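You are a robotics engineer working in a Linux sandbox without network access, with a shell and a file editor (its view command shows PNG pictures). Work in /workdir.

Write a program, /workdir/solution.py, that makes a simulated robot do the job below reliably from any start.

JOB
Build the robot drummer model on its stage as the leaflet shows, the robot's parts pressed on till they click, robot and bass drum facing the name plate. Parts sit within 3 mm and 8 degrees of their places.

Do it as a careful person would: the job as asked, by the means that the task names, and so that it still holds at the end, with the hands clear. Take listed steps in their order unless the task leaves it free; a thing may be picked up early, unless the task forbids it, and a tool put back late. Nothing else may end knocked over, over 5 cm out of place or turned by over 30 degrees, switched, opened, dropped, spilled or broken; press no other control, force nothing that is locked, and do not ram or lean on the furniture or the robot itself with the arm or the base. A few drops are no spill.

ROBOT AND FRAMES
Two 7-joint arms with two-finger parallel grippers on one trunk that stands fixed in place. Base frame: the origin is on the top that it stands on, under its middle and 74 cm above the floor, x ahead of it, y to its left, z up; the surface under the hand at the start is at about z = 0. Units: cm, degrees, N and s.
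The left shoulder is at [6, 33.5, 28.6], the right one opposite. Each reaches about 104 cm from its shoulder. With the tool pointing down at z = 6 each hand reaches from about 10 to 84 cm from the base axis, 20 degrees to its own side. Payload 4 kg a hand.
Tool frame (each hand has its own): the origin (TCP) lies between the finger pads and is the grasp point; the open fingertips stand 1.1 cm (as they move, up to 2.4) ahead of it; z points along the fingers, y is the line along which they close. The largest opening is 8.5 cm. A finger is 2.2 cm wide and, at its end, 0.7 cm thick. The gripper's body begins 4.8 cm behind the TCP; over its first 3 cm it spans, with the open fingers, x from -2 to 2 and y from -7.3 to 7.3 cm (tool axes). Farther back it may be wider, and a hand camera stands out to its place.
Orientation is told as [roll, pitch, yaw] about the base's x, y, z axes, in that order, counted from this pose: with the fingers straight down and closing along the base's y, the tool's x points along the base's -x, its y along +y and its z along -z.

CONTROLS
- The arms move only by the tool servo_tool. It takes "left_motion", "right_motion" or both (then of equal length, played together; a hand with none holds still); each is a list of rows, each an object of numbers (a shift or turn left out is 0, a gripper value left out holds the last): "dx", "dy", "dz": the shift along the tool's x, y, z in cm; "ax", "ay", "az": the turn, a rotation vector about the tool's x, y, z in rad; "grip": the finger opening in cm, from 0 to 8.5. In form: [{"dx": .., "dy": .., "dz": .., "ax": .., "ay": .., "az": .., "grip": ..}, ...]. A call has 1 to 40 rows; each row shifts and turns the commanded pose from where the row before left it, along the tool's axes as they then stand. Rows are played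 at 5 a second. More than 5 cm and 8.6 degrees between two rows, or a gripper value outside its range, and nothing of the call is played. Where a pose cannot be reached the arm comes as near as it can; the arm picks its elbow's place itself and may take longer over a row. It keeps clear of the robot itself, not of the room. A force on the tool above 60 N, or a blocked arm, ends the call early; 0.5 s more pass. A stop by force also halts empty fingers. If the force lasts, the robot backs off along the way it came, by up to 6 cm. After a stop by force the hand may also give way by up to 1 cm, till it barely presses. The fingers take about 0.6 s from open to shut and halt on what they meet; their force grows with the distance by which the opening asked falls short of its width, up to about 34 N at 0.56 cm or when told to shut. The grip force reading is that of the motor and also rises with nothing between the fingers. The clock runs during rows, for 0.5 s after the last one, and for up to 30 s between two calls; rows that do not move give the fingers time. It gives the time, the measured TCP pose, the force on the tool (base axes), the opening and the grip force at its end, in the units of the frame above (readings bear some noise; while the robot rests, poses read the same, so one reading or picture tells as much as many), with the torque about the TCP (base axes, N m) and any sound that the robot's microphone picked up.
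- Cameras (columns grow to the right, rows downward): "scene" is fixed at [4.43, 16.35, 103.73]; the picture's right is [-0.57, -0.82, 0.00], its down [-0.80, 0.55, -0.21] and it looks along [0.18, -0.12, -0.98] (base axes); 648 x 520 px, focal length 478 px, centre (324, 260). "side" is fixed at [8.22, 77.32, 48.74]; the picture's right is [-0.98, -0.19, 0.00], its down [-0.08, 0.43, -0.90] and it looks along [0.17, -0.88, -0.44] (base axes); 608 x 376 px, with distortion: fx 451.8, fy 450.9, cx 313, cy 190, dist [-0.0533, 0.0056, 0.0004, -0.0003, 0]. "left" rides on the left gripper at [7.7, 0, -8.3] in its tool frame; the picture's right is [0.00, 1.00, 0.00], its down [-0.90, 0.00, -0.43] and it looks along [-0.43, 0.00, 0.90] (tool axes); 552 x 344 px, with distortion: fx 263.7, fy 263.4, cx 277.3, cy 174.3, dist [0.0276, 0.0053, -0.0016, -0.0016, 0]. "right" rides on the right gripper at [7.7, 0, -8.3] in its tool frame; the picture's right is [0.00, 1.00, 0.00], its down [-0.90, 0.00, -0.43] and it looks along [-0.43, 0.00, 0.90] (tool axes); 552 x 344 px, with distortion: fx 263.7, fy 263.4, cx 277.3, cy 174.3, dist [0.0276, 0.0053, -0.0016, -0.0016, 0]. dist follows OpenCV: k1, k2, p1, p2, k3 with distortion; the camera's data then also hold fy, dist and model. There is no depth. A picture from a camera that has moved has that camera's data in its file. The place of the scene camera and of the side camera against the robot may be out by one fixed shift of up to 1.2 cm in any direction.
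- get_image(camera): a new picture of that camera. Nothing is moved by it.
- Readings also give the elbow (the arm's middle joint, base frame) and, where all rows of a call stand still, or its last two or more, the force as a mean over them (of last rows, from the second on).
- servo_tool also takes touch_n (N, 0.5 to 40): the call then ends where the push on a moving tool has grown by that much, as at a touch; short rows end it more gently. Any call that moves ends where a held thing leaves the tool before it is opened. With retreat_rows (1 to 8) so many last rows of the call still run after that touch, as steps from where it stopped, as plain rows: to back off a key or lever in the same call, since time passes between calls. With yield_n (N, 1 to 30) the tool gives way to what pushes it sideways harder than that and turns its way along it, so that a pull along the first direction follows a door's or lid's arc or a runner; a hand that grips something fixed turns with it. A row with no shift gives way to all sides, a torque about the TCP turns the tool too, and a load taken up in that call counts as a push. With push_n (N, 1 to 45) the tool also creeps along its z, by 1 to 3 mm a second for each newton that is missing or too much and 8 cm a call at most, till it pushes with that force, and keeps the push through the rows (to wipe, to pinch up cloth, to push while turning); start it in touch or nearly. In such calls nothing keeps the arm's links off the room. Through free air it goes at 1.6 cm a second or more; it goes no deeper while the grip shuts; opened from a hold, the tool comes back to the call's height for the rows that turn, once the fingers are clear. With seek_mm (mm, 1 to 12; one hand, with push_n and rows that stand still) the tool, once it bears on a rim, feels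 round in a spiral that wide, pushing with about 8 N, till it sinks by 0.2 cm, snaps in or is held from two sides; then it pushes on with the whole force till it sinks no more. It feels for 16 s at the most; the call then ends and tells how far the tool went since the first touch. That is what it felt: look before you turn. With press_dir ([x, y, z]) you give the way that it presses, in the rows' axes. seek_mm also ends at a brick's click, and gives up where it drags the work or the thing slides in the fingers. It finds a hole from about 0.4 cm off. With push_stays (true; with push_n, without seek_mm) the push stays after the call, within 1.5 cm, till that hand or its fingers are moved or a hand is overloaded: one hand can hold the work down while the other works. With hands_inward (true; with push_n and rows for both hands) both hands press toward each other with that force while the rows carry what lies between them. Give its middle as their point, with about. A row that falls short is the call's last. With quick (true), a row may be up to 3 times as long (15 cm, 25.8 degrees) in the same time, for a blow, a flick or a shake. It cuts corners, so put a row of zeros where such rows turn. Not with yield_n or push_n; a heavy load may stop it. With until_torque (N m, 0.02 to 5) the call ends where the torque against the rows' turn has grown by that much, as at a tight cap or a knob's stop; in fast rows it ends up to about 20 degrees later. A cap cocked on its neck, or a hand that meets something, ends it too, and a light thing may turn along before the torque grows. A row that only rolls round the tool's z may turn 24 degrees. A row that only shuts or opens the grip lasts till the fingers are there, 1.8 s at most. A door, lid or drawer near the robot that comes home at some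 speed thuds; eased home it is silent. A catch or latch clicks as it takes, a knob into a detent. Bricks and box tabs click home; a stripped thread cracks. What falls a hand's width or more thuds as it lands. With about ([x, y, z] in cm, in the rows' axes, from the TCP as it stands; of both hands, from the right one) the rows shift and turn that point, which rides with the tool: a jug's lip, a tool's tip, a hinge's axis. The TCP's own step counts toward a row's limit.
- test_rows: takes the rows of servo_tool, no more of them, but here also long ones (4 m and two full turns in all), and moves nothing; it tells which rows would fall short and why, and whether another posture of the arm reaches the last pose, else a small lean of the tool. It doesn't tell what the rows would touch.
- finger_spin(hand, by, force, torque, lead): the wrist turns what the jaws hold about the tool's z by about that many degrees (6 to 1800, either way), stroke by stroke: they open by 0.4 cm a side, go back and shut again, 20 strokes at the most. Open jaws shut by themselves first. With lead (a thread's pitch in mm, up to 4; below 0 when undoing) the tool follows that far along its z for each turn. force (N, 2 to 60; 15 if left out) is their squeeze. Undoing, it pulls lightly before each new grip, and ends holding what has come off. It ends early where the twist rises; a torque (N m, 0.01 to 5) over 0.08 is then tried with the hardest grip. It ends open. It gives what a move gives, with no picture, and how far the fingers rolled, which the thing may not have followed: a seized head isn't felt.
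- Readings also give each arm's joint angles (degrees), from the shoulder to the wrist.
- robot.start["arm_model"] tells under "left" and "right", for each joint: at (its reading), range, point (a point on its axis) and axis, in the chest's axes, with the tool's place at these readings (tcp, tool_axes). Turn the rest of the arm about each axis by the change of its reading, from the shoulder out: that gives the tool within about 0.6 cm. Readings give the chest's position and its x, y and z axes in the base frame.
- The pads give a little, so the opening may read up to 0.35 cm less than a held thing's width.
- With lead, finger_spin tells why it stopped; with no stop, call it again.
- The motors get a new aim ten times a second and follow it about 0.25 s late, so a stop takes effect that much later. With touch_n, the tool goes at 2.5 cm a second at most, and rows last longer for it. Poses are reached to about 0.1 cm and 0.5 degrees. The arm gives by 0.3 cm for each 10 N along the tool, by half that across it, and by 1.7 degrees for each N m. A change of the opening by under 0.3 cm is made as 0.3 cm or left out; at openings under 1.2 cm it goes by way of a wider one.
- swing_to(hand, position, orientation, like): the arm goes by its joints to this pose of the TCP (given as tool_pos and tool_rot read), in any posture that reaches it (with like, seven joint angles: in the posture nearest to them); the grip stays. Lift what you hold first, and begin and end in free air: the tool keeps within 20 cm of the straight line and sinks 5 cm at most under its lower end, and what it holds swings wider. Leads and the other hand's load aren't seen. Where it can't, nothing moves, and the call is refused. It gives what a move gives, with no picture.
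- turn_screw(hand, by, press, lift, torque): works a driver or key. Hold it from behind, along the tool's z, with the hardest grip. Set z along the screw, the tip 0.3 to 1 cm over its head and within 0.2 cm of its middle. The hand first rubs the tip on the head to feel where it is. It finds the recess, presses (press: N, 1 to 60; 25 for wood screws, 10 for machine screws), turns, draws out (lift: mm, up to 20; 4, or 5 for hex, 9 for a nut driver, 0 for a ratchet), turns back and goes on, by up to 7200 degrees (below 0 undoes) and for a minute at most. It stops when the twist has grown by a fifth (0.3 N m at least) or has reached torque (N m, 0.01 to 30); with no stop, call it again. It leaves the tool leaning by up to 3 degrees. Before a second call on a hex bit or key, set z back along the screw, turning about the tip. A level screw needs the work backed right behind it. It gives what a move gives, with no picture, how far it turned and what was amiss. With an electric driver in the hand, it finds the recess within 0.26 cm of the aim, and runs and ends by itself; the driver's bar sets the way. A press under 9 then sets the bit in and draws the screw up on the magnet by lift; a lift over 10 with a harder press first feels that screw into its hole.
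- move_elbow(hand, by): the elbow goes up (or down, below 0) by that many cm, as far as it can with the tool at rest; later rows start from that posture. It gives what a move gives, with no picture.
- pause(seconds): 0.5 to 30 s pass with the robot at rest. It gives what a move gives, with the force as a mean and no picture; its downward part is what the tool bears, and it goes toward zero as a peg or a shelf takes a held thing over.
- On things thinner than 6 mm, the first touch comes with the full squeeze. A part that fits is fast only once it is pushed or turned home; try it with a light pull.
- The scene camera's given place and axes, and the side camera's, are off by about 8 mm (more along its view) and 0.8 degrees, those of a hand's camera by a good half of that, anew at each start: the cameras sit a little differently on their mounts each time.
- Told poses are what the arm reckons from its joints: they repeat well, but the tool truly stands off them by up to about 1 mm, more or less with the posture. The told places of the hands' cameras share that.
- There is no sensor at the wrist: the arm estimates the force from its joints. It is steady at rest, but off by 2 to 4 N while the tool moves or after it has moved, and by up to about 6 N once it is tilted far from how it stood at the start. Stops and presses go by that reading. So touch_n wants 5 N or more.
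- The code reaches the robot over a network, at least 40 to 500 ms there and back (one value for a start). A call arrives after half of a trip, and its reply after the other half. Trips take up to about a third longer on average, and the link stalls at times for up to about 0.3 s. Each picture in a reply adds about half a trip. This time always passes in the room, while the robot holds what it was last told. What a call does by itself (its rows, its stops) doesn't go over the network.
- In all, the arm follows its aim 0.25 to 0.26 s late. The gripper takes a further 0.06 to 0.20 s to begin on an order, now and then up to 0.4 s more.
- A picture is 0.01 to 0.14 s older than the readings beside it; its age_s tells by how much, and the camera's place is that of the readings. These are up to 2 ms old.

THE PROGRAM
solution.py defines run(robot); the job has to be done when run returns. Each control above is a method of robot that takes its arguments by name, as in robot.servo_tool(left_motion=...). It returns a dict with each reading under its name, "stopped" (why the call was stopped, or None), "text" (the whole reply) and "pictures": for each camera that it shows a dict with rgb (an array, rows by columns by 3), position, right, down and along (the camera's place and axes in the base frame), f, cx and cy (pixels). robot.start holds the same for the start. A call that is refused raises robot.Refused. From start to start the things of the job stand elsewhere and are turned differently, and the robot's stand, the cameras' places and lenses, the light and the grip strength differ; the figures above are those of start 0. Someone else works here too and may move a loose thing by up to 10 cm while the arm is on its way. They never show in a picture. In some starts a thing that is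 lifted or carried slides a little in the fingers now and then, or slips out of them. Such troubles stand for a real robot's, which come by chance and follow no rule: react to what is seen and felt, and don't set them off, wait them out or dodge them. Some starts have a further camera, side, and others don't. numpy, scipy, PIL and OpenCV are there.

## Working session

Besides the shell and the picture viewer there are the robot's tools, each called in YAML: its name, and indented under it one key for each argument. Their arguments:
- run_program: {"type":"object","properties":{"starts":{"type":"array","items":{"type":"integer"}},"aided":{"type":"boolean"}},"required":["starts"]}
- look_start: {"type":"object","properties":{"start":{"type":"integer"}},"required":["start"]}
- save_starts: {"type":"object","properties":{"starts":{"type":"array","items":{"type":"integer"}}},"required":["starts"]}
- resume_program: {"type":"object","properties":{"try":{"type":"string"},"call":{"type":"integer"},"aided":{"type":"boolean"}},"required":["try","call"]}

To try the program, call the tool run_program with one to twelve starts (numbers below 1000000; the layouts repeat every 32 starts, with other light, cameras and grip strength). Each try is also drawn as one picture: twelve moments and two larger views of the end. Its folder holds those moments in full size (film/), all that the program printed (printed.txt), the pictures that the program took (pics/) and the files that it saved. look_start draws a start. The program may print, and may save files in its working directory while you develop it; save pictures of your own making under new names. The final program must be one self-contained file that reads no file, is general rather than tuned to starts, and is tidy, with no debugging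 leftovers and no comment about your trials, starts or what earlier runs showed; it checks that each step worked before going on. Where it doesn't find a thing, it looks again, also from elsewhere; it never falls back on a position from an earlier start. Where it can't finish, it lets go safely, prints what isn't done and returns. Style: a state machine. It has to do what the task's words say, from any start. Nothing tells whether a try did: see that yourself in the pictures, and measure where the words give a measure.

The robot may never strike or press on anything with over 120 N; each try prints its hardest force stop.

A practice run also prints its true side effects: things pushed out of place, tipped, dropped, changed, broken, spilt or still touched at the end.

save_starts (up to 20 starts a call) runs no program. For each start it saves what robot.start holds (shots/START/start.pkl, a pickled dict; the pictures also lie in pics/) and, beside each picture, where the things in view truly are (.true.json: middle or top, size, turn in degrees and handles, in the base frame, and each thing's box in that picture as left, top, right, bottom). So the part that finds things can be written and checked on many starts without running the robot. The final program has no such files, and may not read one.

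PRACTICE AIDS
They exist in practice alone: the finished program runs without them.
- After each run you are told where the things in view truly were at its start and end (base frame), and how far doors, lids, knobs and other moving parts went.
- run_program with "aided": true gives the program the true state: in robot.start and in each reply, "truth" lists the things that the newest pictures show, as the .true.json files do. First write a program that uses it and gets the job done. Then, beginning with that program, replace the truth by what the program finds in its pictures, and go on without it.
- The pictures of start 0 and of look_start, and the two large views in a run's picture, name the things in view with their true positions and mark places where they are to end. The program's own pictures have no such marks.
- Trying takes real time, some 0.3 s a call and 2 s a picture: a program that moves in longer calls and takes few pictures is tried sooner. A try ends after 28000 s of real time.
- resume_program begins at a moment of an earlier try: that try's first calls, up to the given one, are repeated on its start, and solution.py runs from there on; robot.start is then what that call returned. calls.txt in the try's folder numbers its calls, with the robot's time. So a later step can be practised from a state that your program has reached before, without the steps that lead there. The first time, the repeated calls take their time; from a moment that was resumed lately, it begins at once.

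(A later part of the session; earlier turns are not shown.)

```bash
cd /workdir; sed -n 880,1335p solution.py
```

```text
TOOL_DOWN = np.diag([-1.0, 1.0, -1.0])
JOINT_SIGNS = {'left': (-1, 1, 1, 1, 1, 1, 1), 'right': (1, 1, -1, 1, -1, 1, -1)}
JOINT_AXES = np.array([Z, Y, Z, Y, Z, Y, Z])
JOINT_LOW = np.array([-120, -45, -90, 25, -150, 14, -164])
JOINT_HIGH = np.array([120, 110, 90, 141, 150, 111, 164])
LINK_RADIUS = 4.8
WIDE, NARROW = 1.7, 0.85  # the room that paths leave: as a rule, and where they are taken slowly
BACK = shift(z=-5.5)  # from where the fingers close to where they wait
LIFT = shift(z=3.5)


def cheapest(costs, count):
    """The indices of the lowest few costs that are finite."""
    order = np.argsort(costs)[:count]
    return order[np.isfinite(costs[order])]


def directions(bearings):
    """Unit vectors for rows that begin with an azimuth and an elevation."""
    return (turn(Z, bearings[:, 0]) @ turn(Y, -bearings[:, 1]))[:, :3, 0]


def leading(flags):
    """How many of the flags are set before the first that is not."""
    return np.logical_and.accumulate(flags).sum()


def glide(start, end, step=3.5, sweep=0.14):
    """Poses along the straight line to the end, at most so many cm and radians apart."""
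    motion = to_motion(inverse(start) @ end)
    rows = int(max(length(motion[:3]) / step, length(motion[3:]) / sweep)) + 1
    return start @ from_motion(np.arange(1, rows + 1)[:, None] / rows * motion)


class Hand:
    """One arm: its geometry, its readings and its moves."""

    def __init__(self, cell, name):
        self.cell, self.name = cell, name
        model = cell.robot.start['arm_model'][name]
        points = np.array([*model['point'], model['tcp']]) + cell.robot.start['chest position']
        self.shoulder = np.array([*points[0, :2], points[1, 2]])
        self.upper_arm, self.forearm, self.wrist = length(points[[3, 5, 7]] - points[[1, 3, 5]])
        self.side = np.sign(self.shoulder[1])
        self.aim = self.tool
        self.camera = inverse(self.tool) @ camera_pose(cell.robot.start['pictures'][name])
        self.mount = EYE
        self.tint = np.zeros(2)
        self.load = None
        self.first_hold = EYE

    def read(self, key):
        return np.array(self.cell.reading[f'{self.name}_{key}'], float)

    @property
    def tool(self):
        rotation = Rotation.from_euler('xyz', self.read('tool_rot'), True)
        return pose(self.read('tool_pos'), rotation.as_matrix() @ TOOL_DOWN)

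    @property
    def width(self):
        return float(self.read('width'))

    @property
    def joints(self):
        return self.read('joint angles') * JOINT_SIGNS[self.name]

    @property
    def hold(self):
        """The pose of the load in the tool's frame."""
        return inverse(self.tool) @ self.load.pose

    @property
    def other(self):
        return next(hand for hand in self.cell.hands if hand is not self)

    @property
    def arm(self):
        """The shape of the arm as it stands."""
        joints = (self.shoulder, self.read('elbow'), *carry(self.tool, -np.outer((self.wrist, 15), Z)))
        return Shape(*(rod(GREY, a, b, LINK_RADIUS) for a, b in zip(joints, joints[1:])))

    def posture(self, tools):
        """Joint angles with the elbow up, and the elbow's place, for a stack of tool poses."""
        reach = tools[:, :3, 3] - self.wrist * tools[:, :3, 2] - self.shoulder
        span = length(reach)
        a, b = self.upper_arm, self.forearm
        heading = np.arctan2(reach[:, 1], reach[:, 0])
        lift = np.arccos(reach[:, 2] / span) - np.arccos(np.clip((a * a + span ** 2 - b * b) / (2 * a * span), -1, 1))
        bend = np.arccos(np.clip((span ** 2 - a * a - b * b) / (2 * a * b), -1, 1))
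        plane = spin(heading[:, None] * Z)
        m = np.swapaxes(plane @ spin((lift + bend)[:, None] * Y), 1, 2) @ tools[:, :3, :3] * (-1, -1, 1)
        joints = np.c_[heading, lift, 0 * lift, bend, np.arctan2(m[:, 1, 2], m[:, 0, 2]),
                       np.arccos(np.clip(m[:, 2, 2], -1, 1)), np.arctan2(m[:, 2, 1], -m[:, 2, 0])]
        return np.degrees(joints), self.shoulder + a * (plane @ spin(lift[:, None] * Y))[:, :, 2]

    def chain(self, joints):
        """The frames that follow each of the seven joints at these angles, and then the tool's."""
        frames = [pose(self.shoulder)]
        for axis, angles, reach in zip(JOINT_AXES, joints.T, (0, 0, self.upper_arm, 0, self.forearm, 0, self.wrist)):
            frames.append(frames[-1] @ turn(axis, angles) @ shift(z=reach))
        return np.array([*frames[1:], frames[-1] @ turn(Z, 180)])

    def rows(self, start, end, pace):
        """Joint angles, one row apart at this share of the full pace, from one posture to another."""
        tools = self.chain(np.linspace(start, end, 9))[-1]
        steps = to_motion(inverse(tools[:-1]) @ tools[1:])
        count = int(8 * max(length(steps[:, :3]).max() / 3.4, length(steps[:, 3:]).max() / 0.135) / pace) + 1
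        return np.linspace(start, end, count + 1)[1:]

    def forecast(self, path):
        """The joint angles that the arm really takes along a path, which it follows with the least turning."""
        joints, course = self.joints, []
        for goal in np.repeat(path, 2, 0):
            frames = self.chain(joints)
            tool, lines = frames[7], np.einsum('ijk,ik->ij', frames[:7, :3, :3], JOINT_AXES)
            levers = np.c_[np.cross(lines, tool[:3, 3] - frames[:7, :3, 3]) @ tool[:3, :3], lines @ tool[:3, :3]]
            joints = joints + np.degrees(to_motion(inverse(tool) @ goal) @ np.linalg.pinv(levers))
            course.append(joints)
        return np.array(course[1::2])

    def leeway(self, tools):
        """Degrees that are left to the nearest joint limit; below zero where a pose is out of reach."""
        joints = self.posture(tools)[0]
        return np.minimum(joints - JOINT_LOW, JOINT_HIGH - joints).min(1)

    def effort(self, tools):
        """Roughly how many seconds it takes to get to each pose."""
        joints = self.posture(np.concatenate([self.aim[None], tools]))[0]
        return np.abs(joints[1:] - joints[0]).max(1) / 40 + length(tools[:, :3, 3] - self.aim[:3, 3]) / 20

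    def links(self, tools, sag=0):
        """Centres of the balls that stand for the arm's links, with the elbow this far off its planned place."""
        elbows = self.posture(tools)[1] + sag
        wrists, flanges = (tools[:, :3, 3] - back * tools[:, :3, 2] for back in (self.wrist, 18))
        lines = (((self.shoulder + elbows) / 2, elbows, 5), (elbows, wrists, 7), (wrists, flanges, 3))
        return np.concatenate([np.linspace(a, b, count, axis=1) for a, b, count in lines], 1)

    def take(self, part):
        self.load = part
        self.first_hold = self.hold

    def model(self, frame):
        """The load as it is to be fitted from this pose: it can slide and swing between the pads, not across them."""
        guess = Guess(self.tool, (0.4, 0.1, 0.4), (1.2, 8, 1.2), start=frame @ inverse(self.first_hold))
        return self.load.shape, guess, self.first_hold

    def picture(self):
        data = self.cell.robot.get_image(camera=self.name)['pictures'][self.name]
        grippers = [(gripper(hand.width), hand.tool) for hand in self.cell.hands]
        return Picture(self, data, [*grippers, (self.other.arm, EYE)])

    def servo(self, path, grip=None, still=0, **options):
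        """Plays the poses as rows and keeps track of the commanded pose. Returns why it stopped, if it did."""
        path = np.array([self.aim, *path])
        motions = to_motion(inverse(path[:-1]) @ path[1:]).tolist() if len(path) > 1 else []
        rows = [dict(zip(('dx', 'dy', 'dz', 'ax', 'ay', 'az'), motion)) for motion in motions]
        rows += [{} for _ in range(still)]
        if grip is not None:
            rows[0]['grip'] = float(np.clip(grip, 0, OPEN))
        stopped = self.cell.call('servo_tool', **{f'{self.name}_motion': rows}, **options)
        astray = to_motion(inverse(path[-1]) @ self.tool)
        lost_track = stopped or 'push_n' in options or length(astray[:3]) > 0.17 or length(astray[3:]) > 0.015
        self.aim = self.tool if lost_track else path[-1]
        return stopped

    def grip(self, width):
        self.servo([], grip=width, still=1)

    def slide(self, end, step=1.5, **options):
        """A short, straight and slow move."""
        return self.servo(glide(self.aim, end, step, 0.07), **options)

    def push(self, force):
        """Presses straight down with this force for a second."""
        self.servo([], still=5, push_n=force, press_dir=(-self.tool[2, :3]).tolist())

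    def raise_elbow(self):
        """Brings the elbow most of the way back up."""
        elbow, planned = self.read('elbow'), self.posture(self.aim[None])[1][0]
        if length(elbow - planned) > 6.5:
            self.cell.call('move_elbow', hand=self.name, by=float(planned[2] - elbow[2]) + 1)
            self.aim = self.tool

    def reset_posture(self):
        """Swings the arm into the very posture that the plans count on."""
        like = self.posture(self.aim[None])[0][0] * JOINT_SIGNS[self.name]
        orientation = Rotation.from_matrix(self.aim[:3, :3] @ TOOL_DOWN).as_euler('xyz', True)
        with contextlib.suppress(self.cell.robot.Refused):
            self.cell.call('swing_to', hand=self.name, position=self.aim[:3, 3].tolist(),
                           orientation=orientation.tolist(), like=like.tolist())
        self.aim = self.tool

    def mend_posture(self):
        """Resets the posture where the hand has room to sway meanwhile, and elsewhere raises the elbow."""
        sway = self.chain(np.linspace(self.joints, self.posture(self.aim[None])[0][0], 9))[-1]
        if self.cell.room(self, sway).min() > NARROW:
            self.reset_posture()
        self.raise_elbow()

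    def steady_rows(self, path):
        """How many rows can be played before the arm strays far from its planned postures, or toward something."""
        courses = np.array([self.forecast(path), self.posture(path)[0]])
        elbows, wrists = self.chain(courses.reshape(-1, 7))[[3, 5], :, :3, 3]
        forearms = np.linspace(elbows, wrists, 5)[:3].reshape(3, 2, -1, 3)
        solids = [*self.cell.solids(), (self.other.arm, EYE)]
        real, planned = np.min([shape.distance(carry(inverse(frame), forearms)) for shape, frame in solids], (0, 1))
        in_range = (np.abs(courses[0] - courses[1]) < 40) & (np.abs(courses[0]) < 171)
        on_course = in_range.all(1) & (length(forearms[0, 0] - forearms[0, 1]) < 13)
        return leading(on_course & (real > np.minimum(planned - 1, 11.5)))

    def travel(self, path):
        """Follows a planned path in legs, and mends the posture between them."""
        shortfalls = 0
        while len(path):
            if self.steady_rows(path[:3]) < len(path[:3]):
                self.mend_posture()
            path = np.concatenate([glide(self.aim, path[0]), path[1:]])
            leg, path = np.split(path, [max(self.steady_rows(path[:36]), 2)])
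            stopped = self.servo(leg, still=0 if len(path) else 2)
            if stopped and any(word in stopped for word in ('force', 'blocked', 'left the')):
                raise Setback(f'the {self.name} arm was stopped: {stopped}')
            astray = length(to_motion(inverse(self.aim) @ leg) * (1, 1, 1, 20, 20, 20))
            if astray[-1] > 1.5:
                shortfalls += 1
                if shortfalls > 2:
                    raise Setback(f'the {self.name} arm fell short of its path')
                self.mend_posture()
                path = np.concatenate([leg[min(astray.argmin() + 1, len(leg) - 1):], path])


class Cell:
    """The robot, what is known of the things around it, and paths that keep clear of them."""

    def __init__(self, robot):
        self.robot, self.reading = robot, robot.start
        self.hands = [Hand(self, 'left'), Hand(self, 'right')]
        self.things = []
        self.sounds = ''
        self.random = np.random.default_rng(0)

    @property
    def free_hands(self):
        return [hand for hand in self.hands if not hand.load]

    def call(self, control, **arguments):
        holds = {hand: hand.hold for hand in self.hands if hand.load}
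        self.reading = getattr(self.robot, control)(**arguments)
        self.sounds += str(self.reading.get('heard') or '')
        for hand, hold in holds.items():
            hand.load.pose = hand.tool @ hold
        return self.reading['stopped']

    def pictures(self, hand):
        """A picture from each hand, this one's last."""
        return [hand.other.picture(), hand.picture()]

    def present(self, skip=()):
        return [thing for thing in self.things if thing.pose is not None and thing not in skip]

    def solids(self, skip=()):
        return [(thing.shape, thing.pose) for thing in self.present(skip)]

    @staticmethod
    def gap(thing, tools, links, width, load):
        """The room between a thing and a hand with its arm's links, at each tool pose. load is a shape and its hold."""
        gaps = [gap_between(gripper(width), tools, thing.shape, thing.pose),
                thing.shape.distance(carry(inverse(thing.pose), links)).min(1) - LINK_RADIUS]
        if load:
            gaps.append(gap_between(load[0], tools @ load[1], thing.shape, thing.pose))
        return np.min(gaps, 0) - thing.berth

    def clearance(self, hand, tools, width, load=None, skip=()):
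        """The least room between a hand with its arm and the things, at each tool pose."""
        room, links = np.where(hand.leeway(tools) > -4, np.inf, -np.inf), hand.links(tools)
        for thing in self.present(skip):
            alive = np.flatnonzero(room > -0.5)
            if len(alive):
                room[alive] = np.minimum(room[alive], self.gap(thing, tools[alive], links[alive], width, load))
        return room

    @staticmethod
    def elbow_room(hand, tools, width, other_tool):
        """The least room between the two arms at each tool pose of one of them."""
        other = hand.other
        stays = length(other_tool[:3, 3] - other.aim[:3, 3]) < 10
        sag = other.read('elbow') - other.posture(other.aim[None])[1]
        other_links = other.links(other_tool[None], stays * sag)[0]
        links, mine, theirs = hand.links(tools), gripper(width), gripper(other.width)
        return np.min([length(links[:, :, None] - other_links).min((1, 2)) - 2 * LINK_RADIUS - 2,
                       mine.distance(carry(inverse(tools), other_links)).min(1) - LINK_RADIUS - 1,
                       theirs.distance(carry(inverse(other_tool), links)).min(1) - LINK_RADIUS - 1,
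                       theirs.gap(mine, inverse(other_tool) @ tools)], 0)

    def rooms(self, hand, tools, width, mind_other=True):
        """At each tool pose (columns), a hand's room to each thing, to its joints' limits and to the other arm."""
        load, links = hand.load and (hand.load.shape, hand.hold), hand.links(tools)
        rooms = [self.gap(thing, tools, links, width, load) for thing in self.present([hand.load])]
        rooms.append(2 * hand.leeway(tools) + 9)
        if mind_other:
            rooms.append(self.elbow_room(hand, tools, width, hand.other.aim))
        return np.array(rooms)

    def room(self, hand, tools):
        """The least room around a hand, its arm and its load at each tool pose."""
        return self.rooms(hand, tools, hand.width).min(0)

    def path(self, hand, end, mind_other=True):
        """Poses that lead the hand to the end without touching anything, with a rest at each corner, or None."""
        def clear_rows(start, stop, margin):
            rows = hand.rows(start, stop, margin / WIDE)
            tools = hand.chain(np.linspace(start, stop, 3 * len(rows) + 1)[1:])[-1]
            offsets = to_motion((inverse(ends)[:, None] @ tools).reshape(-1, 4, 4)).reshape(2, -1, 6)
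            away = np.maximum(length(offsets * (1, 1, 1, 15, 15, 15)) - 4, 0)
            wanted = np.minimum((at_ends[..., None] + 0.1 * away).min(1), margin) - 0.15
            is_clear = (self.rooms(hand, tools, hand.width, mind_other) > wanted).all(0)
            count = leading(is_clear & (tools[:, 2, 3] > ends[:, 2, 3].min() - 3)) // 3
            return rows[:count], count == len(rows)

        ends = np.array([hand.aim, end])
        at_ends = self.rooms(hand, ends, hand.width, mind_other)
        if at_ends[:, 1].min() < 0:
            return None
        at_ends = np.minimum(at_ends, np.maximum(at_ends.min(0), 0.7))
        route = self.plain_route(hand, ends, clear_rows)
        route = self.winding_route(hand, ends, clear_rows) if route is None else route
        if route is None:
            return None
        path = np.concatenate([ends[:1], hand.chain(route)[-1, :-1], ends[1:]])
        corners = length(np.diff(path[:, :3, 3], 2, axis=0)) > 1.8
        return np.repeat(path, np.r_[0, 1 + corners, 1], 0)

    @staticmethod
    def plain_route(hand, ends, clear_rows):
        """Joint angles that go up, across and down again, or None."""
        is_near = length(ends[1, :3, 3] - ends[0, :3, 3]) < 10
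        for height in (0, 8, 12, 16, 20, 24)[0 if is_near else 1 if hand.load else 3:]:
            raised = pose(np.maximum(height - ends[:, 2:3, 3], 0) * Z) @ ends
            stops, legs = hand.posture(np.array([ends[0], *raised, ends[1]]))[0], []
            for start, stop in zip(stops, stops[1:]):
                rows, is_through = clear_rows(start, stop, WIDE)
                if not is_through:
                    break
                legs += [rows] if np.abs(stop - start).max() > 0.01 else []
            else:
                return np.concatenate(legs or [stops[-1:]])
        return None

    def winding_route(self, hand, ends, clear_rows):
        """Joint angles that are found by growing routes from both ends in random steps till two meet, or None."""
        trees = [[joints[None]] for joints in hand.posture(ends)[0]]
        for attempt in range(240):
            mine, theirs = trees[attempt % 2], trees[1 - attempt % 2]
            route = mine[self.random.integers(len(mine))]
            tool = hand.chain(route[-1])[-1]
            tool = pose(self.random.normal((0, 0, 3), 7)) @ tool @ pose(rotation=spin(self.random.normal(0, 0.25, 3)))
            rows, _ = clear_rows(route[-1], np.clip(hand.posture(tool[None])[0][0], JOINT_LOW, JOINT_HIGH), NARROW)
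            if len(rows) > 2:
                route = np.concatenate([route, rows])
                other = min(theirs, key=lambda branch: length((branch[-1] - route[-1]) * (3, 3, 0, 3, 2, 2, 1)))
                rows, is_through = clear_rows(route[-1], other[-1], NARROW)
                if is_through:
                    whole = np.concatenate([route, rows, other[-2::-1]])
                    return self.shortened(whole[::-1] if attempt % 2 else whole, clear_rows)
                mine += [route, np.concatenate([route, rows[:-2]])]
        return None

    def shortened(self, route, clear_rows):
        for _ in range(20):
            first, last = np.sort(self.random.integers(len(route), size=2))
            rows, is_through = clear_rows(route[first], route[last], WIDE)
            if is_through and len(rows) < last - first:
                route = np.concatenate([route[:first + 1], rows, route[last + 1:]])
        return route

    def park(self, hand, cost):
        """Takes a hand to the parking place that is nearest and has the least cost. Returns whether it could."""
        places = np.array(list(itertools.product((24, 32, 40), hand.side * np.array([14, 26, 38, 50, 62]), [24])))
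        parks = (pose(places, TOOL_DOWN)[:, None] @ turn(Z, np.array([10, 90, 170, 260]))).reshape(-1, 4, 4)
        parks = parks[(self.clearance(hand, parks, OPEN) > 2) & (hand.leeway(parks) > 3)]
        for index in np.argsort(hand.effort(parks) + [cost(park) for park in parks])[:6]:
            path = self.path(hand, parks[index])
            if path is not None:
                hand.travel(path)
                return True
        return False

    def make_way(self, hand, tools):
        """Gets the other hand clear of this hand at all these tool poses. Returns whether it could."""
        if self.elbow_room(hand, tools, OPEN, hand.other.aim).min() < WIDE:
            self.park(hand.other, lambda park: -5 * min(self.elbow_room(hand, tools[::-2], OPEN, park).min(), 5))
        return self.elbow_room(hand, tools, OPEN, hand.other.aim).min() >= WIDE

    def set_opening(self, hand, width):
        """Brings the empty fingers to this opening, after drawing them back if they need the room."""
        stands = hand.aim @ pose(-np.outer(range(8), Z))
        rooms = np.min([self.rooms(hand, stands, opening) for opening in np.linspace(hand.width, width, 5)], 0)
        back = np.minimum(rooms, 0.5).sum(0).argmax()
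        if back:
            hand.slide(stands[back])
        hand.grip(width)

    def try_to_go(self, hand, end, width=None):
        """Takes a hand through free air, moving the other aside if it has to. Returns whether there was a way."""
        if width is not None and abs(width - hand.width) > 0.2:
            self.set_opening(hand, width)
        path = self.path(hand, end, mind_other=bool(hand.other.load))
        if path is not None and not hand.other.load and not self.make_way(hand, path):
            path = self.path(hand, end)
        if path is not None:
            hand.travel(path)
        return path is not None

    def withdraw(self, hand):
        """Backs a hand away from whatever it is close to."""
        hand.aim = hand.tool
        if self.room(hand, hand.aim[None])[0] < 1.5:
            ways = np.array([hand.aim @ shift(z=-5), shift(z=4) @ hand.aim][::-1 if hand.load else 1])
            hand.slide(ways[int(np.diff(self.room(hand, ways))[0] > 2)], step=1)

    def aim_camera(self, hands, target, bearings, costs):
        """Has a hand's camera see the target from a cheap bearing: azimuth, elevation, distance. Returns the hand."""
        lines = directions(bearings)
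        rolls, glances = np.array(list(itertools.product(range(0, 360, 45), (0, -22, 22)))).T
        cameras = pose(target + bearings[:, 2:] * lines, axes(-lines, np.cross(lines, Z)))
        cameras = (cameras[:, None] @ turn(Z, rolls) @ turn(Y, glances)).reshape(-1, 4, 4)
        costs, choices = np.add.outer(costs, np.abs(glances) / 20).ravel(), []
        for hand in hands:
            tools = cameras @ inverse(hand.camera)
            cost = costs + 0.5 * hand.effort(tools) + (angle(tools[:, :3, 2], -Z) / 50) ** 2
            order = cheapest(np.where(hand.leeway(tools) > 6, cost, np.inf), 4000)
            if hand.other.load:
                lowered = inverse(LIFT) @ hand.other.aim
                for stand in (hand.other.aim, lowered, lowered @ BACK):
                    order = order[self.elbow_room(hand, tools[order], OPEN, stand) > 2.5]
            order = order[:600][self.clearance(hand, tools[order[:600]], OPEN) > 1.5]
            choices += [(cost[index], hand, tools[index]) for index in order[:48:8]]
        for _, hand, tool in sorted(choices, key=lambda choice: choice[0]):
            if self.try_to_go(hand, tool, OPEN):
                return hand
        return None

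    def look(self, hands, target, azimuth, elevation=45, distance=18, skip=()):
        """A picture of the target, from as near to the given bearing as one of the hands can get, or None."""
        changes = np.array(list(itertools.product((0, -20, 20, -45, 45), (0, 12, 25, 40), (0, 4, 9))))
        changes = changes[changes[:, 1] + elevation < 90]
        bearings = changes + (azimuth, elevation, distance)
        hidden = blocked(target, target + bearings[:, 2:] * directions(bearings), self.solids(skip))
        hand = self.aim_camera(hands, target, bearings, np.abs(changes) @ (0.06, 0.1, 0.3) + 4 * hidden)
        return hand and hand.picture()


# ---------------------------------------------------------------------------------------------- scene

LIKELY = 6  # the least score with which a part counts as found
# The views that cover one half of the table: the x and y of the spot looked at, azimuth, elevation and distance.
```

```bash
cd /workdir; sed -n 1335,1770p solution.py
```

```text
# The views that cover one half of the table: the x and y of the spot looked at, azimuth, elevation and distance.
TOUR = ((35, 2, 180, 55, 29), (35, 2, 90, 45, 32), (32, 30, 170, 60, 28), (30, 30, 80, 62, 29), (19, 27, 0, 58, 29),
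        (38, 31, -80, 55, 29), (18, 6, 10, 58, 29), (35, 0, -60, 70, 27), (45, 15, 150, 62, 28))


def on_table(xs, ys, z, headings):
    places = np.array(list(itertools.product(xs, ys, [z])), float)
    return (pose(places)[:, None] @ turn(Z, np.array(headings))).reshape(-1, 4, 4)


def overlap(part, shape, frame):
    """Whether a shape at this pose takes up the same place as a part."""
    return max(np.mean(part.shape.distance(carry(inverse(part.pose) @ frame, shape.skin[0])) < 0.2),
               np.mean(shape.distance(carry(inverse(frame) @ part.pose, part.shape.skin[0])) < 0.2)) > 0.12


class Scene:
    """Finds the stage, the parts and the room's fittings, and keeps their poses up to date."""

    def __init__(self, cell):
        self.cell, self.random = cell, cell.random
        self.stage = Thing('stage', STAGE)
        self.parts = kit(self.stage)
        self.board = Thing('board', BOARD, berth=0)
        self.leaflet = Thing('leaflet', LEAFLET, berth=0.2)
        self.furniture = Thing('furniture', FURNITURE, berth=1)
        self.rack = Thing('rack', RACK, shift(48.5), berth=3.2)
        self.trunk = Thing('trunk', TRUNK, EYE, berth=0.5)
        unseen = Shape(block(GREY, (0, 70), (-70, 70), (0, 12.5)),
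                       block(GREY, (0, 30), (-36, 36), (-9, 0), place=shift(46) @ LEAFLET_PLANE))
        self.unseen = Thing('what has not been seen yet', unseen, EYE)
        cell.things += [self.board, self.unseen, self.stage, self.leaflet, self.furniture, self.rack, self.trunk]
        cell.things += self.parts

    def solids(self, skip=()):
        """The shapes and poses of what may hide a part."""
        return self.cell.solids([self.board, self.furniture, self.rack, self.unseen, *skip])

    def sights(self, pictures, skip=()):
        return [Sight(picture, self.solids(skip)) for picture in pictures]

    def tour(self):
        """Pictures of the whole table from all sides, each hand taking its own half."""
        pictures = []
        for hand in self.cell.hands[::-1]:
            for x, y, azimuth, elevation, distance in TOUR:
                target = np.array([x, hand.side * y, 2])
                pictures.append(self.cell.look([hand], target, hand.side * azimuth, elevation, distance, [self.unseen]))
        return [picture for picture in pictures if picture]

    def find_room(self, pictures):
        """Finds the stage, calibrates the cameras on it, and then finds the board and the leaflet."""
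        sights = self.sights(pictures, [self.stage, self.leaflet])
        mounts = {hand: Guess(EYE, 0.6, 0.6) for hand in self.cell.hands}
        self.find_stage(sights, mounts)
        sights = self.sights(pictures, [self.leaflet])
        starts = on_table(range(24, 44, 2), range(-12, 12, 2), 0, [0])
        board, match = find_sheet(sights, [GREEN], (-15.5, 15.5), (-39, 39), shift(z=BOARD_TOP), starts, self.random)
        if match < 0.3:
            raise Setback('the board is not to be seen')
        self.board.pose = board
        starts = board @ on_table(range(15, 23), range(-12, 13, 2), 0, [0])
        printed = [CREAM, BROWN, BLUE, RED, YELLOW]
        leaflet, _ = find_sheet(sights, printed, (0, 20), (-21, 21), LEAFLET_PLANE, starts, self.random)
        guess = Guess(leaflet, (1, 1, 0.01), (0.02, 0.02, 3))
        settle([(LEAFLET_FACE, guess, EYE)], pictures, self.solids([self.leaflet]), (10, 6, 4, 3))
        self.leaflet.pose = guess.pose
        self.furniture.pose = self.rack.pose = shift(np.clip(guess.pose[0, 3], *board[0, 3] + (16, 22)), board[1, 3])
        self.unseen.pose = None

    def find_stage(self, sights, mounts=None):
        """Finds the stage anywhere on the board, and tells its front by the name plate and the pegs."""
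        pictures = [sight.picture for sight in sights]
        starts = on_table(range(20, 50, 3), range(-20, 20, 3), BOARD_TOP, range(0, 180, 22))
        rough, _ = find_sheet(sights, [BROWN], (-11.8, 11.8), (-8.8, 8.8), shift(z=1.6), starts, self.random)
        guess = Guess(rough, (1, 1, 0.01), (0.02, 0.02, 3))
        found, counts = settle([(STAGE_FLOOR, guess, EYE)], pictures, [], (14, 10, 7, 5, 3), mounts)
        if share(found, counts) < 0.35:
            raise Setback('the stage is not to be seen')
        ways = [Guess(frame, (0.1, 0.1, 0.01), (0.02, 0.02, 0.3)) for frame in guess.pose @ turn(Z, [0, 180])]
        floor = [(STAGE_FLOOR, guess.pose)]
        marks = [np.prod(settle([(STAGE_MARKS, way, EYE)], pictures, floor, (2,), mounts), 0).sum() for way in ways]
        guess = Guess(ways[np.argmax(marks)].first, (1, 1, 0.01), (0.02, 0.02, 3))
        settle([(STAGE, guess, EYE)], pictures, [], (3, 2, 2), mounts)
        self.move_stage(guess.pose)
        for hand, mount in (mounts or {}).items():
            hand.mount = hand.mount @ mount.pose

    def headroom(self, shape, frames):
        """How far a shape at each pose is above what it could rest on."""
        supports = ((BOARD, self.board.pose), (LEAFLET, self.leaflet.pose), (STAGE_SLAB, self.stage.pose))
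        return np.min([support.distance(carry(np.float32(inverse(place) @ frames), shape.tips)).min(1)
                       for support, place in supports if place is not None], 0)

    def score(self, shape, frames, sights, count=260):
        """How well a resting shape at each pose explains the sights."""
        return likeness(shape, frames, sights, count) - 25 * np.maximum(np.abs(self.headroom(shape, frames)) - 0.1, 0)

    def fit(self, kind, seed, sights):
        """The score and the pose with which a kind of part best explains the sights around a seed point."""
        shape, random, count = kind.shape, self.random, 1500
        leans = np.concatenate([np.tile(EYE, (count // 2, 1, 1)), CUBE_TURNS[random.integers(24, size=count // 2)],
                                pose(rotation=Rotation.random(2 * count, random_state=random).as_matrix())])
        anchors = 0.8 * random.choice(kind.keyed, len(leans)) + 0.2 * kind.keyed.mean(0)
        frames = pose(seed) @ turn(Z, random.uniform(0, 360, len(leans))) @ leans @ pose(-anchors)
        drops = self.headroom(shape, frames)
        frames[:, 2, 3] -= drops
        frames = frames[np.argsort(np.abs(drops) + random.random(len(drops)))[:count]]
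        frames = frames[np.argsort(-likeness(shape, frames, sights, 50))[:12]]
        frames, _ = climb(lambda f: self.score(shape, f, sights, 70), frames, shape.centre, 0.6, 20, random)
        twins = frames[0] @ kind.twins
        frames = np.concatenate([frames[:4], twins[np.argsort(-likeness(shape, twins, sights))[:4]]])
        frames, _ = climb(lambda f: self.score(shape, f, sights, 100), frames, shape.centre, 0.4, 12, random)
        frames, scores = climb(lambda f: self.score(shape, f, sights), frames[:2], shape.centre, 0.2, 6, random)
        return scores[0], frames[0]

    def confirm(self, part, frame, sights):
        """Fits a part's edges from this pose and from its twins, and takes the best if enough of them are there."""
        pictures, results = [sight.picture for sight in sights], []
        twins = frame @ part.kind.twins
        scores = likeness(part.shape, twins, sights)
        for index in np.argsort(-scores)[:6]:
            if results and scores[index] < 0.6 * scores.max():
                break
            guess = part.kind.guess(twins[index], 0.4, 10)
            found, counts = settle([(part.shape, guess, EYE)], pictures, self.solids([part]), (5, 3, 2))
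            merit = self.score(part.shape, guess.pose[None], sights)[0] + 0.15 * ((found - 0.3) * counts).sum()
            results.append((merit, guess.pose, share(found, counts)))
        merit, frame, seen = max(results, key=lambda result: result[0])
        is_there = seen > part.kind.seen and merit > LIKELY
        if is_there:
            rivals = [other for other, twin, _ in results if not part.kind.alike(frame, twin)]
            lead = merit - max(rivals, default=merit / 2)
            part.pose, part.pictures, part.certain = frame, pictures, lead > 16 and len(pictures) > 1
        return is_there

    def find_parts(self, parts, pictures):
        """Looks for these parts wherever the pictures show something that the known things do not explain."""
        for part in parts:
            part.pose = None
        coloured = [part for part in parts if part.shape is not STAND]
        for batch, by_colour in ((coloured, True), (parts, True), (parts, False)):
            batch = [part for part in batch if part.pose is None and (by_colour or part.shape is STAND)]
            if not batch:
                continue
            sights = self.sights(pictures)
            keys = {part.kind.key for part in batch}
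            if by_colour:
                seeds = blobs(sights, keys, self.cell.solids([self.unseen]))
            else:
                seeds = dict.fromkeys(keys, self.poles(sights))
            found = [(*self.fit(kind, seed, facing(sights, seed)), kind, seed)
                     for kind in dict.fromkeys(part.kind for part in batch) for seed in seeds[kind.key]]
            for score, frame, kind, seed in sorted(found, key=lambda entry: -entry[0]):
                part = next((part for part in batch if part.kind is kind and part.pose is None), None)
                placed = [other for other in batch if other.pose is not None]
                if part and score > LIKELY and not any(overlap(other, kind.shape, frame) for other in placed):
                    updated = self.sights([sight.picture for sight in facing(sights, seed)])
                    if self.score(kind.shape, frame[None], updated)[0] > score / 2:
                        self.confirm(part, frame, updated)

    def poles(self, sights):
        """The likeliest places for the middle of a stand that is upright, or leans on the leaflet."""
        upright = on_table(np.arange(0, 58, 0.45), np.arange(-47, 47, 0.45), 0, [0])
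        upright[:, 2, 3] -= self.board.shape.distance(carry(inverse(self.board.pose), upright[:, :3, 3] + 2 * Z)) - 2
        tips = carry(self.leaflet.pose @ LEAFLET_PLANE, self.random.uniform((2, -21, 0.3), (13, 21, 0.3), (15000, 3)))
        rises = np.arcsin(np.minimum((tips[:, 2] - 1) / 10.75, 1))
        headings = self.random.uniform(-80, 80, len(tips))
        leaning = pose(tips) @ turn(Z, headings) @ turn(Y, 90 - np.degrees(rises)) @ shift(z=-10.75)
        frames = np.concatenate([upright, leaning])
        scores = np.concatenate([likeness(STAND, chunk, sights, 30) for chunk in np.array_split(frames, 12)])
        return apart(carry(frames[np.argsort(-scores)[:300]], 5.5 * Z[None])[:, 0], 8)

    def inspect(self, part):
        """Looks at a part from close by, from as many sides as it takes. Returns whether it is there."""
        target, pictures = part.centre, []
        front = np.degrees(np.arctan2(-part.pose[1, 1], -part.pose[0, 1]))
        for side in (20, 120, -100, 190, 70):
            pictures += filter(None, [self.cell.look(self.cell.free_hands, target, front + side, 42, 18, [part])])
            if len(pictures) < 2:
                continue
            sights = self.sights(pictures, [part])
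            if not (self.confirm(part, part.pose, sights)
                    or self.confirm(part, self.fit(part.kind, target, sights)[1], sights)):
                self.find_parts([part], pictures)
                if part.pose is None:
                    return self.search(part, target, pictures)
                target = part.centre
            if part.certain:
                break
        return len(pictures) > 1

    def search(self, part, spot, pictures=()):
        """Looks for a part all round the spot where it was last. Returns whether it was found."""
        pictures = list(pictures)
        for azimuth in (180, 60, -60):
            pictures += filter(None, [self.cell.look(self.cell.free_hands, spot * (1, 1, 0), azimuth, 62, 30, [part])])
        self.find_parts([part], pictures)
        return part.pose is not None

    def refine(self, part, pictures):
        """Sharpens a part's pose. Returns whether the last picture shows the part where it was."""
        guess = part.kind.guess(part.pose, 0.3, 6)
        found, counts = settle([(part.shape, guess, EYE)], pictures, self.solids([part]), (7, 4, 3, 2))
        if share(found[0, -1], counts[0, -1]) < part.kind.seen:
            return False
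        gap = self.headroom(part.shape, guess.pose[None])[0]
        part.pose = shift(z=-0.6 * gap * (abs(gap) < 0.4)) @ guess.pose
        return True

    def locate_load(self, hand, pictures):
        """Measures how the part sits in the fingers, where it may have slid. Returns whether it was seen."""
        part, sights, results = hand.load, self.sights(pictures, [hand.load]), []
        starts = hand.tool @ from_motion(self.random.normal(size=(8, 6)) * np.linspace(0, (1.2, 0, 1.2, 0, 0.3, 0), 8))
        slid, _ = climb(lambda tools: likeness(part.shape, tools @ hand.hold, sights), starts, (0, 0, 1.5),
                        (0.5, 0.1, 0.5), (2, 14, 2), self.random, rounds=7)
        for frame, favour in ((part.pose, 1.15), (slid[0] @ hand.hold, 1)):
            _, guess, offset = model = hand.model(frame)
            seen = share(*settle([model], pictures, self.solids([part]), (7, 4, 3, 2)))
            results.append((seen * favour, guess.pose @ offset))
        seen, frame = max(results, key=lambda result: result[0])
        if seen > part.kind.seen:
            part.pose = frame
        return seen > part.kind.seen

    def model(self, part, stage):
        """A part as it is to be fitted, in a hand or on its seat."""
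        for hand in self.cell.hands:
            if hand.load is part:
                return hand.model(part.pose)
        return part.shape, part.kind.guess(part.seat, *(0.04, 0.4) if part.done else (0.12, 2), stage, part.pose), EYE

    def measure(self, parts, pictures):
        """Fits the stage and these parts together. Returns whether the stage, and each part, were seen."""
        stage = Guess(self.stage.pose, (0.4, 0.4, 0.03), (0.1, 0.1, 1.5))
        models = [(STAGE, stage, EYE), *(self.model(part, stage) for part in parts)]
        found, counts = settle(models, pictures, self.solids([self.stage, *parts]), (7, 4, 3, 2, 2))
        seen = [share(*row) > least for *row, least in zip(found, counts, [SEEN, *(part.kind.seen for part in parts)])]
        if seen[0]:
            self.move_stage(stage.pose)
            for part, (_, guess, offset) in itertools.compress(zip(parts, models[1:]), seen[1:]):
                part.pose = guess.pose @ offset
        return seen

    def measure_seat(self, part, pictures):
        """Fits the stage, a part and what it stands on. Returns whether they were all seen."""
        return all(self.measure([part] if part.parent is self.stage else [part, part.parent], pictures))

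    def find_stage_again(self, pictures):
        if not self.measure([], pictures)[0]:
            self.find_stage(self.sights(pictures, [self.stage]))

    def move_stage(self, frame):
        for part in self.parts:
            if part.seated:
                part.pose = frame @ inverse(self.stage.pose) @ part.pose
        self.stage.pose = frame

    def unseat(self, part):
        """Counts a part as loose again, with all that stands on it."""
        part.seated = part.clicked = part.done = part.certain = False
        for child in self.parts:
            if child.parent is part and child.seated:
                self.unseat(child)

    def watch(self, hand):
        """Brings the other hand's camera to where it sees the held part and its peg across this hand's view."""
        part = hand.load
        hovering, target = shift(z=1.2) @ part.seat, part.seat[:3, 3] + Z
        tool = hovering @ inverse(hand.hold)
        bearings = np.array(list(itertools.product(range(0, 360, 15), (20, 32, 45, 60), (16, 20, 25, 31))))
        eyes = target + bearings[:, 2:] * directions(bearings)
        solids = [*self.solids([part]), (gripper(hand.width), tool)]
        points = (target, target, *carry(hovering, part.shape.skin[0][:14]))
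        hidden = [blocked(point, eyes, solids, 0) for point in points]
        across = angle(directions(bearings), unit((tool @ hand.camera)[:3, 3] - target))
        costs = 8 * np.mean(hidden, 0) + ((across - 90) / 30) ** 2 + bearings[:, 1:] @ (0.04, 0.25)
        costs += part.tries * self.random.random(len(costs))
        self.cell.aim_camera([hand.other], target, bearings, costs)

    def round_stage(self, elevation, distance):
        """Pictures of the stage from three sides."""
        skip = [self.stage, *(part for part in self.parts if part.seated)]
        views = [self.cell.look(self.cell.free_hands, self.stage.centre + 4 * Z, azimuth, elevation, distance, skip)
                 for azimuth in (-95, 180, 95)]
        return [picture for picture in views if picture]


# ---------------------------------------------------------------------------------------------- plans

PASSING_COST = 5
LEANS = shift(z=1.9) @ turn(X, [0, -12, 12]) @ shift(z=-1.9)  # of the fingers across their pads


class Planner:
    """Chooses grasps that serve both where a part lies and at its seat, if need be by way of the other hand."""

    def __init__(self, cell):
        self.cell, self.random = cell, cell.random

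    def costs(self, hand, tools, widths, part, slack=0.0):
        """What it costs to work on a part at each tool pose, and to come and go; inf where that cannot be done."""
        visits = ((tools, 0), (tools, SPARE), (tools @ shift(z=-2.5), SPARE), (tools @ BACK, SPARE), (LIFT @ tools, 0))
        tilt = angle(tools[:, :3, 2], -Z)
        leeway = np.min([hand.leeway(frames) for frames, _ in visits[1:]], 0)
        room = np.where((tilt < 72) & (leeway > 4), 2.0, 0)
        for width, (frames, spare) in itertools.product(np.unique(widths), visits):
            alive = np.flatnonzero((room > 0) & (widths == width))
            clearance = self.cell.clearance(hand, frames[alive], width + spare, skip=[part])
            room[alive] = np.minimum(room[alive], clearance + slack)
        crossing = np.maximum(10 - hand.side * (tools[:, 1, 3] - 20 * tools[:, 1, 2]), 0)
        costs = (tilt / 40) ** 2 + (crossing / 20) ** 2 + 12 / np.maximum(leeway, 1) + 0.4 / (np.abs(room) + 0.15)
        return np.where(room > 0, costs, np.inf)

    def table(self, hand, part, frame, lean=EYE, slack=0.0):
        """The costs of all the grasps (turns x grasps) on a part at this pose."""
        grasps, widths, _ = part.kind.grasps
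        tools = frame @ part.kind.spins[:, None] @ grasps @ lean
        costs = self.costs(hand, tools.reshape(-1, 4, 4), np.tile(widths, len(tools)), part, slack)
        return costs.reshape(tools.shape[:2])

    def picks(self, part):
        """Ways to pick a part up, the best first: a hand, its grasp, its lean out of that grasp, and the width."""
        grasps, widths, costs = part.kind.grasps
        grasps = (part.kind.spins[:, None] @ grasps).reshape(-1, 4, 4)
        widths = np.tile(widths, len(part.kind.spins))
        at_seat = {hand: self.table(hand, part, part.seat, slack=0.1).min(0) for hand in self.cell.hands}
        for leans in (LEANS[:1], LEANS[1:]):
            tables = [(hand, lean, self.table(hand, part, part.pose, lean) + costs
                       + self.random.random(len(costs)) * part.tries) for hand in at_seat for lean in leans]
            options = [((table + at_seat[hand]).flat[index], hand, lean, index)
                       for hand, lean, table in tables for index in cheapest((table + at_seat[hand]).ravel(), 4)]
            if min((option[0] for option in options), default=np.inf) > 7 + PASSING_COST:
                for (hand, lean, table), width in itertools.product(tables, np.unique(widths)):
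                    for index in cheapest(np.where(widths == width, table.ravel(), np.inf), 4):
                        meetings = self.meetings(hand, part, inverse(grasps[index]), width, at_seat[hand.other])
                        onward = meetings[0][0] if meetings else 30
                        options.append((table.flat[index] + PASSING_COST + onward, hand, lean, index))
            for _, hand, lean, index in sorted(options, key=lambda option: option[0])[:8]:
                yield hand, grasps[index], lean, widths[index]

    def shoves(self, part):
        """Ways to push a part to where it is easier to grip, the best first: a hand, its pose and its stroke."""
        options = []
        for way, hand in itertools.product(turn(Z, np.arange(0, 360, 45))[:, :3, 0], self.cell.hands):
            moved, stroke = pose(2.3 * way) @ part.pose, pose(3 * way)
            if min(gap_between(part.shape, moved[None], *solid)[0] for solid in self.cell.solids([part])) > -0.3:
                tools = self.pokes(hand, part, way)
                tables = [self.table(taker, part, moved) + part.kind.grasps[2] for taker in self.cell.hands]
                onward = min(np.min(tables), 30)
                costs = self.costs(hand, tools, 0.0, part) + self.costs(hand, stroke @ tools, 0.0, part) + onward
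                costs -= 2 * way @ unit(part.centre - (6, np.sign(part.centre[1]) * 33, 0))  # away from the arms' feet
                options += [(costs[index], hand, tools[index], stroke) for index in cheapest(costs, 2)]
        return [option[1:] for option in sorted(options, key=lambda option: option[0])[:6]]

    def pokes(self, hand, part, way):
        """Tool poses that put the shut fingertips low down behind a part, about to meet it if they go this way."""
        count, fingers, skin = 40000, gripper(0), carry(part.pose, part.shape.skin[0])
        tips = self.random.choice(skin, count) + self.random.normal(-1.5 * way, 0.4, (count, 3))
        sways = pose(tips, spin(self.random.normal(size=(count, 3)) * (0.4, 0.4, 0)) @ TOOL_DOWN)
        tools = sways @ turn(Z, self.random.uniform(0, 360, count)) @ shift(z=-fingertip_reach(0))
        heights = np.maximum(self.random.choice([0, BOARD_TOP + 0.12], count), skin[:, 2].min() + 0.25)
        tools[:, 2, 3] += heights - carry(tools, fingers.tips)[..., 2].min(1)
        tools = tools[hand.leeway(tools) > 6][:8000]
        for step, least, most in ((0 * Z, 0.3, 0.9), (1.4 * way, -9, -0.18), (1.5 * Z, 0.3, 9), (3.5 * Z, 0.5, 9)):
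            gaps = fingers.gap(part.shape, inverse(pose(step) @ tools) @ part.pose)
            tools = tools[(gaps > least) & (gaps < most)]
        return tools[:400]

    def seats(self, hand):
        """The tool poses that would put the part in the hand on its seat, the best first."""
        tools = hand.load.seat @ hand.load.kind.spins @ inverse(hand.hold)
        return tools[cheapest(self.costs(hand, tools, hand.width, hand.load, slack=0.2) + 0.2 * hand.effort(tools), 4)]

    def meetings(self, giver, part, hold, width, at_seat):
        """Ways to pass a part on, the best first: cost, the giver's pose, the taker's grasp and its width."""
        taker, (grasps, widths, costs), spins = giver.other, part.kind.grasps, part.kind.spins
        grasps = (spins[:, None] @ grasps).reshape(-1, 4, 4)
        widths, costs = np.tile(widths, len(spins)), np.tile(costs + at_seat, len(spins))
        spread = angle((hold @ grasps)[:, :3, 2], Z)
        costs = np.where((spread > 55) & (spread < 155), costs + ((spread - 95) / 35) ** 2, np.inf)
        room = np.where(np.isfinite(costs), 1.5, 0)
        moments = ((0, SPARE, 0), (SPARE, 0, 0), (0, SPARE, 2.5))
        for other_width, (opening, spare, back) in itertools.product(np.unique(widths), moments):
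            mine, theirs = gripper(width + opening), gripper(other_width + spare)
            for first, second, flip in ((mine, theirs, False), (theirs, mine, True)):
                alive = np.flatnonzero((room > 0.25) & (widths == other_width))
                between = hold @ grasps[alive] @ shift(z=-back)
                room[alive] = np.minimum(room[alive], first.gap(second, inverse(between) if flip else between))
        costs = np.where(room > 0.25, costs + 1 / np.maximum(room, 0.25), np.inf)
        meetings = []
        for index in cheapest(costs, 3):
            meetings += [(costs[index] + cost, tool, grasps[index], widths[index])
                         for cost, tool in self.meeting_places(giver, part, hold, hold @ grasps[index])]
        return sorted(meetings, key=lambda meeting: meeting[0])

    def meeting_places(self, giver, part, hold, between):
        """Costs and poses of the giver at which both hands can stand, this far apart, in free air."""
        taker, count = giver.other, 3000
        middle = axes(between[:3, 2] + Z, (between[:3, 2] - Z) * giver.side)
        sways = spin(self.random.normal(size=(count, 3)) * (0.45, 0.45, 0.7))
        tools = pose(self.random.uniform((22, -20, 9), (46, 20, 24), (count, 3)), sways @ axes(-Z, Y) @ middle.T)
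        stands = ((giver, tools), (giver, tools @ BACK), (taker, tools @ between), (taker, tools @ between @ BACK))
        leeway = np.min([hand.leeway(frames) for hand, frames in stands], 0)
        costs = np.where(leeway > 5, 15 / np.maximum(leeway, 1) + 0.08 * tools[:, 2, 3], np.inf)
        order = cheapest(costs, 120)
        for hand, frames in stands:
            load = (part.shape, hold) if hand is giver else None
            order = order[self.cell.clearance(hand, frames[order], OPEN, load, [part]) > 2]
        mine, theirs = giver.links(tools[order])[:, :-2], taker.links(tools[order] @ between)[:, :-2]
        gaps = length(mine[:, :, None] - theirs[:, None]).min((1, 2))
        return [(costs[index], tools[index]) for index in order[gaps > 2 * LINK_RADIUS + 5][:2]]

    def presses(self, part):
        """Hands and poses for pressing a part home with the shut fingertips, the best first."""
        leans = (turn(Z, np.arange(0, 360, 30))[:, None] @ turn(Y, [0, -12, 12])).reshape(-1, 4, 4)
        crown = part.seat @ shift(z=part.kind.crown + 0.4)
        tools = crown @ leans @ pose(rotation=TOOL_DOWN) @ shift(z=-fingertip_reach(0))
        tilts = angle(tools[:, :3, 2], -Z)
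        costs = np.concatenate([self.costs(hand, tools, 0.0, part) + 0.25 * hand.effort(tools) + tilts / 10
                                for hand in self.cell.hands])
        return [(self.cell.hands[index // len(tools)], tools[index % len(tools)]) for index in cheapest(costs, 5)]

    def rests(self, hand):
        """Tool poses that hold the part just over a free spot of the board, upright if that can be done."""
        part, count = hand.load, 400
        turns = [hand.aim[:3, :3], hand.hold[:3, :3].T, axes(-Z, hand.aim[:3, 0] + 0.1)]
        choice = self.random.integers(3, size=count)
        places = self.random.uniform((22, -32, 0), (46, 32, 0), (count, 3))
        tools = pose(places, spin(self.random.uniform(-3, 3, (count, 1)) * Z) @ np.array(turns)[choice])
        tools[:, 2, 3] = BOARD_TOP + 0.6 - carry(tools @ hand.hold, part.shape.tips)[..., 2].min(1)
        free = self.cell.clearance(hand, shift(z=2) @ tools, hand.width + SPARE, (part.shape, hand.hold), [part]) > 2.3
        costs = self.costs(hand, tools, hand.width, part) + 0.3 * hand.effort(tools) + 4 * (choice != 1)
        return tools[cheapest(np.where(free, costs, np.inf), 5)]
```

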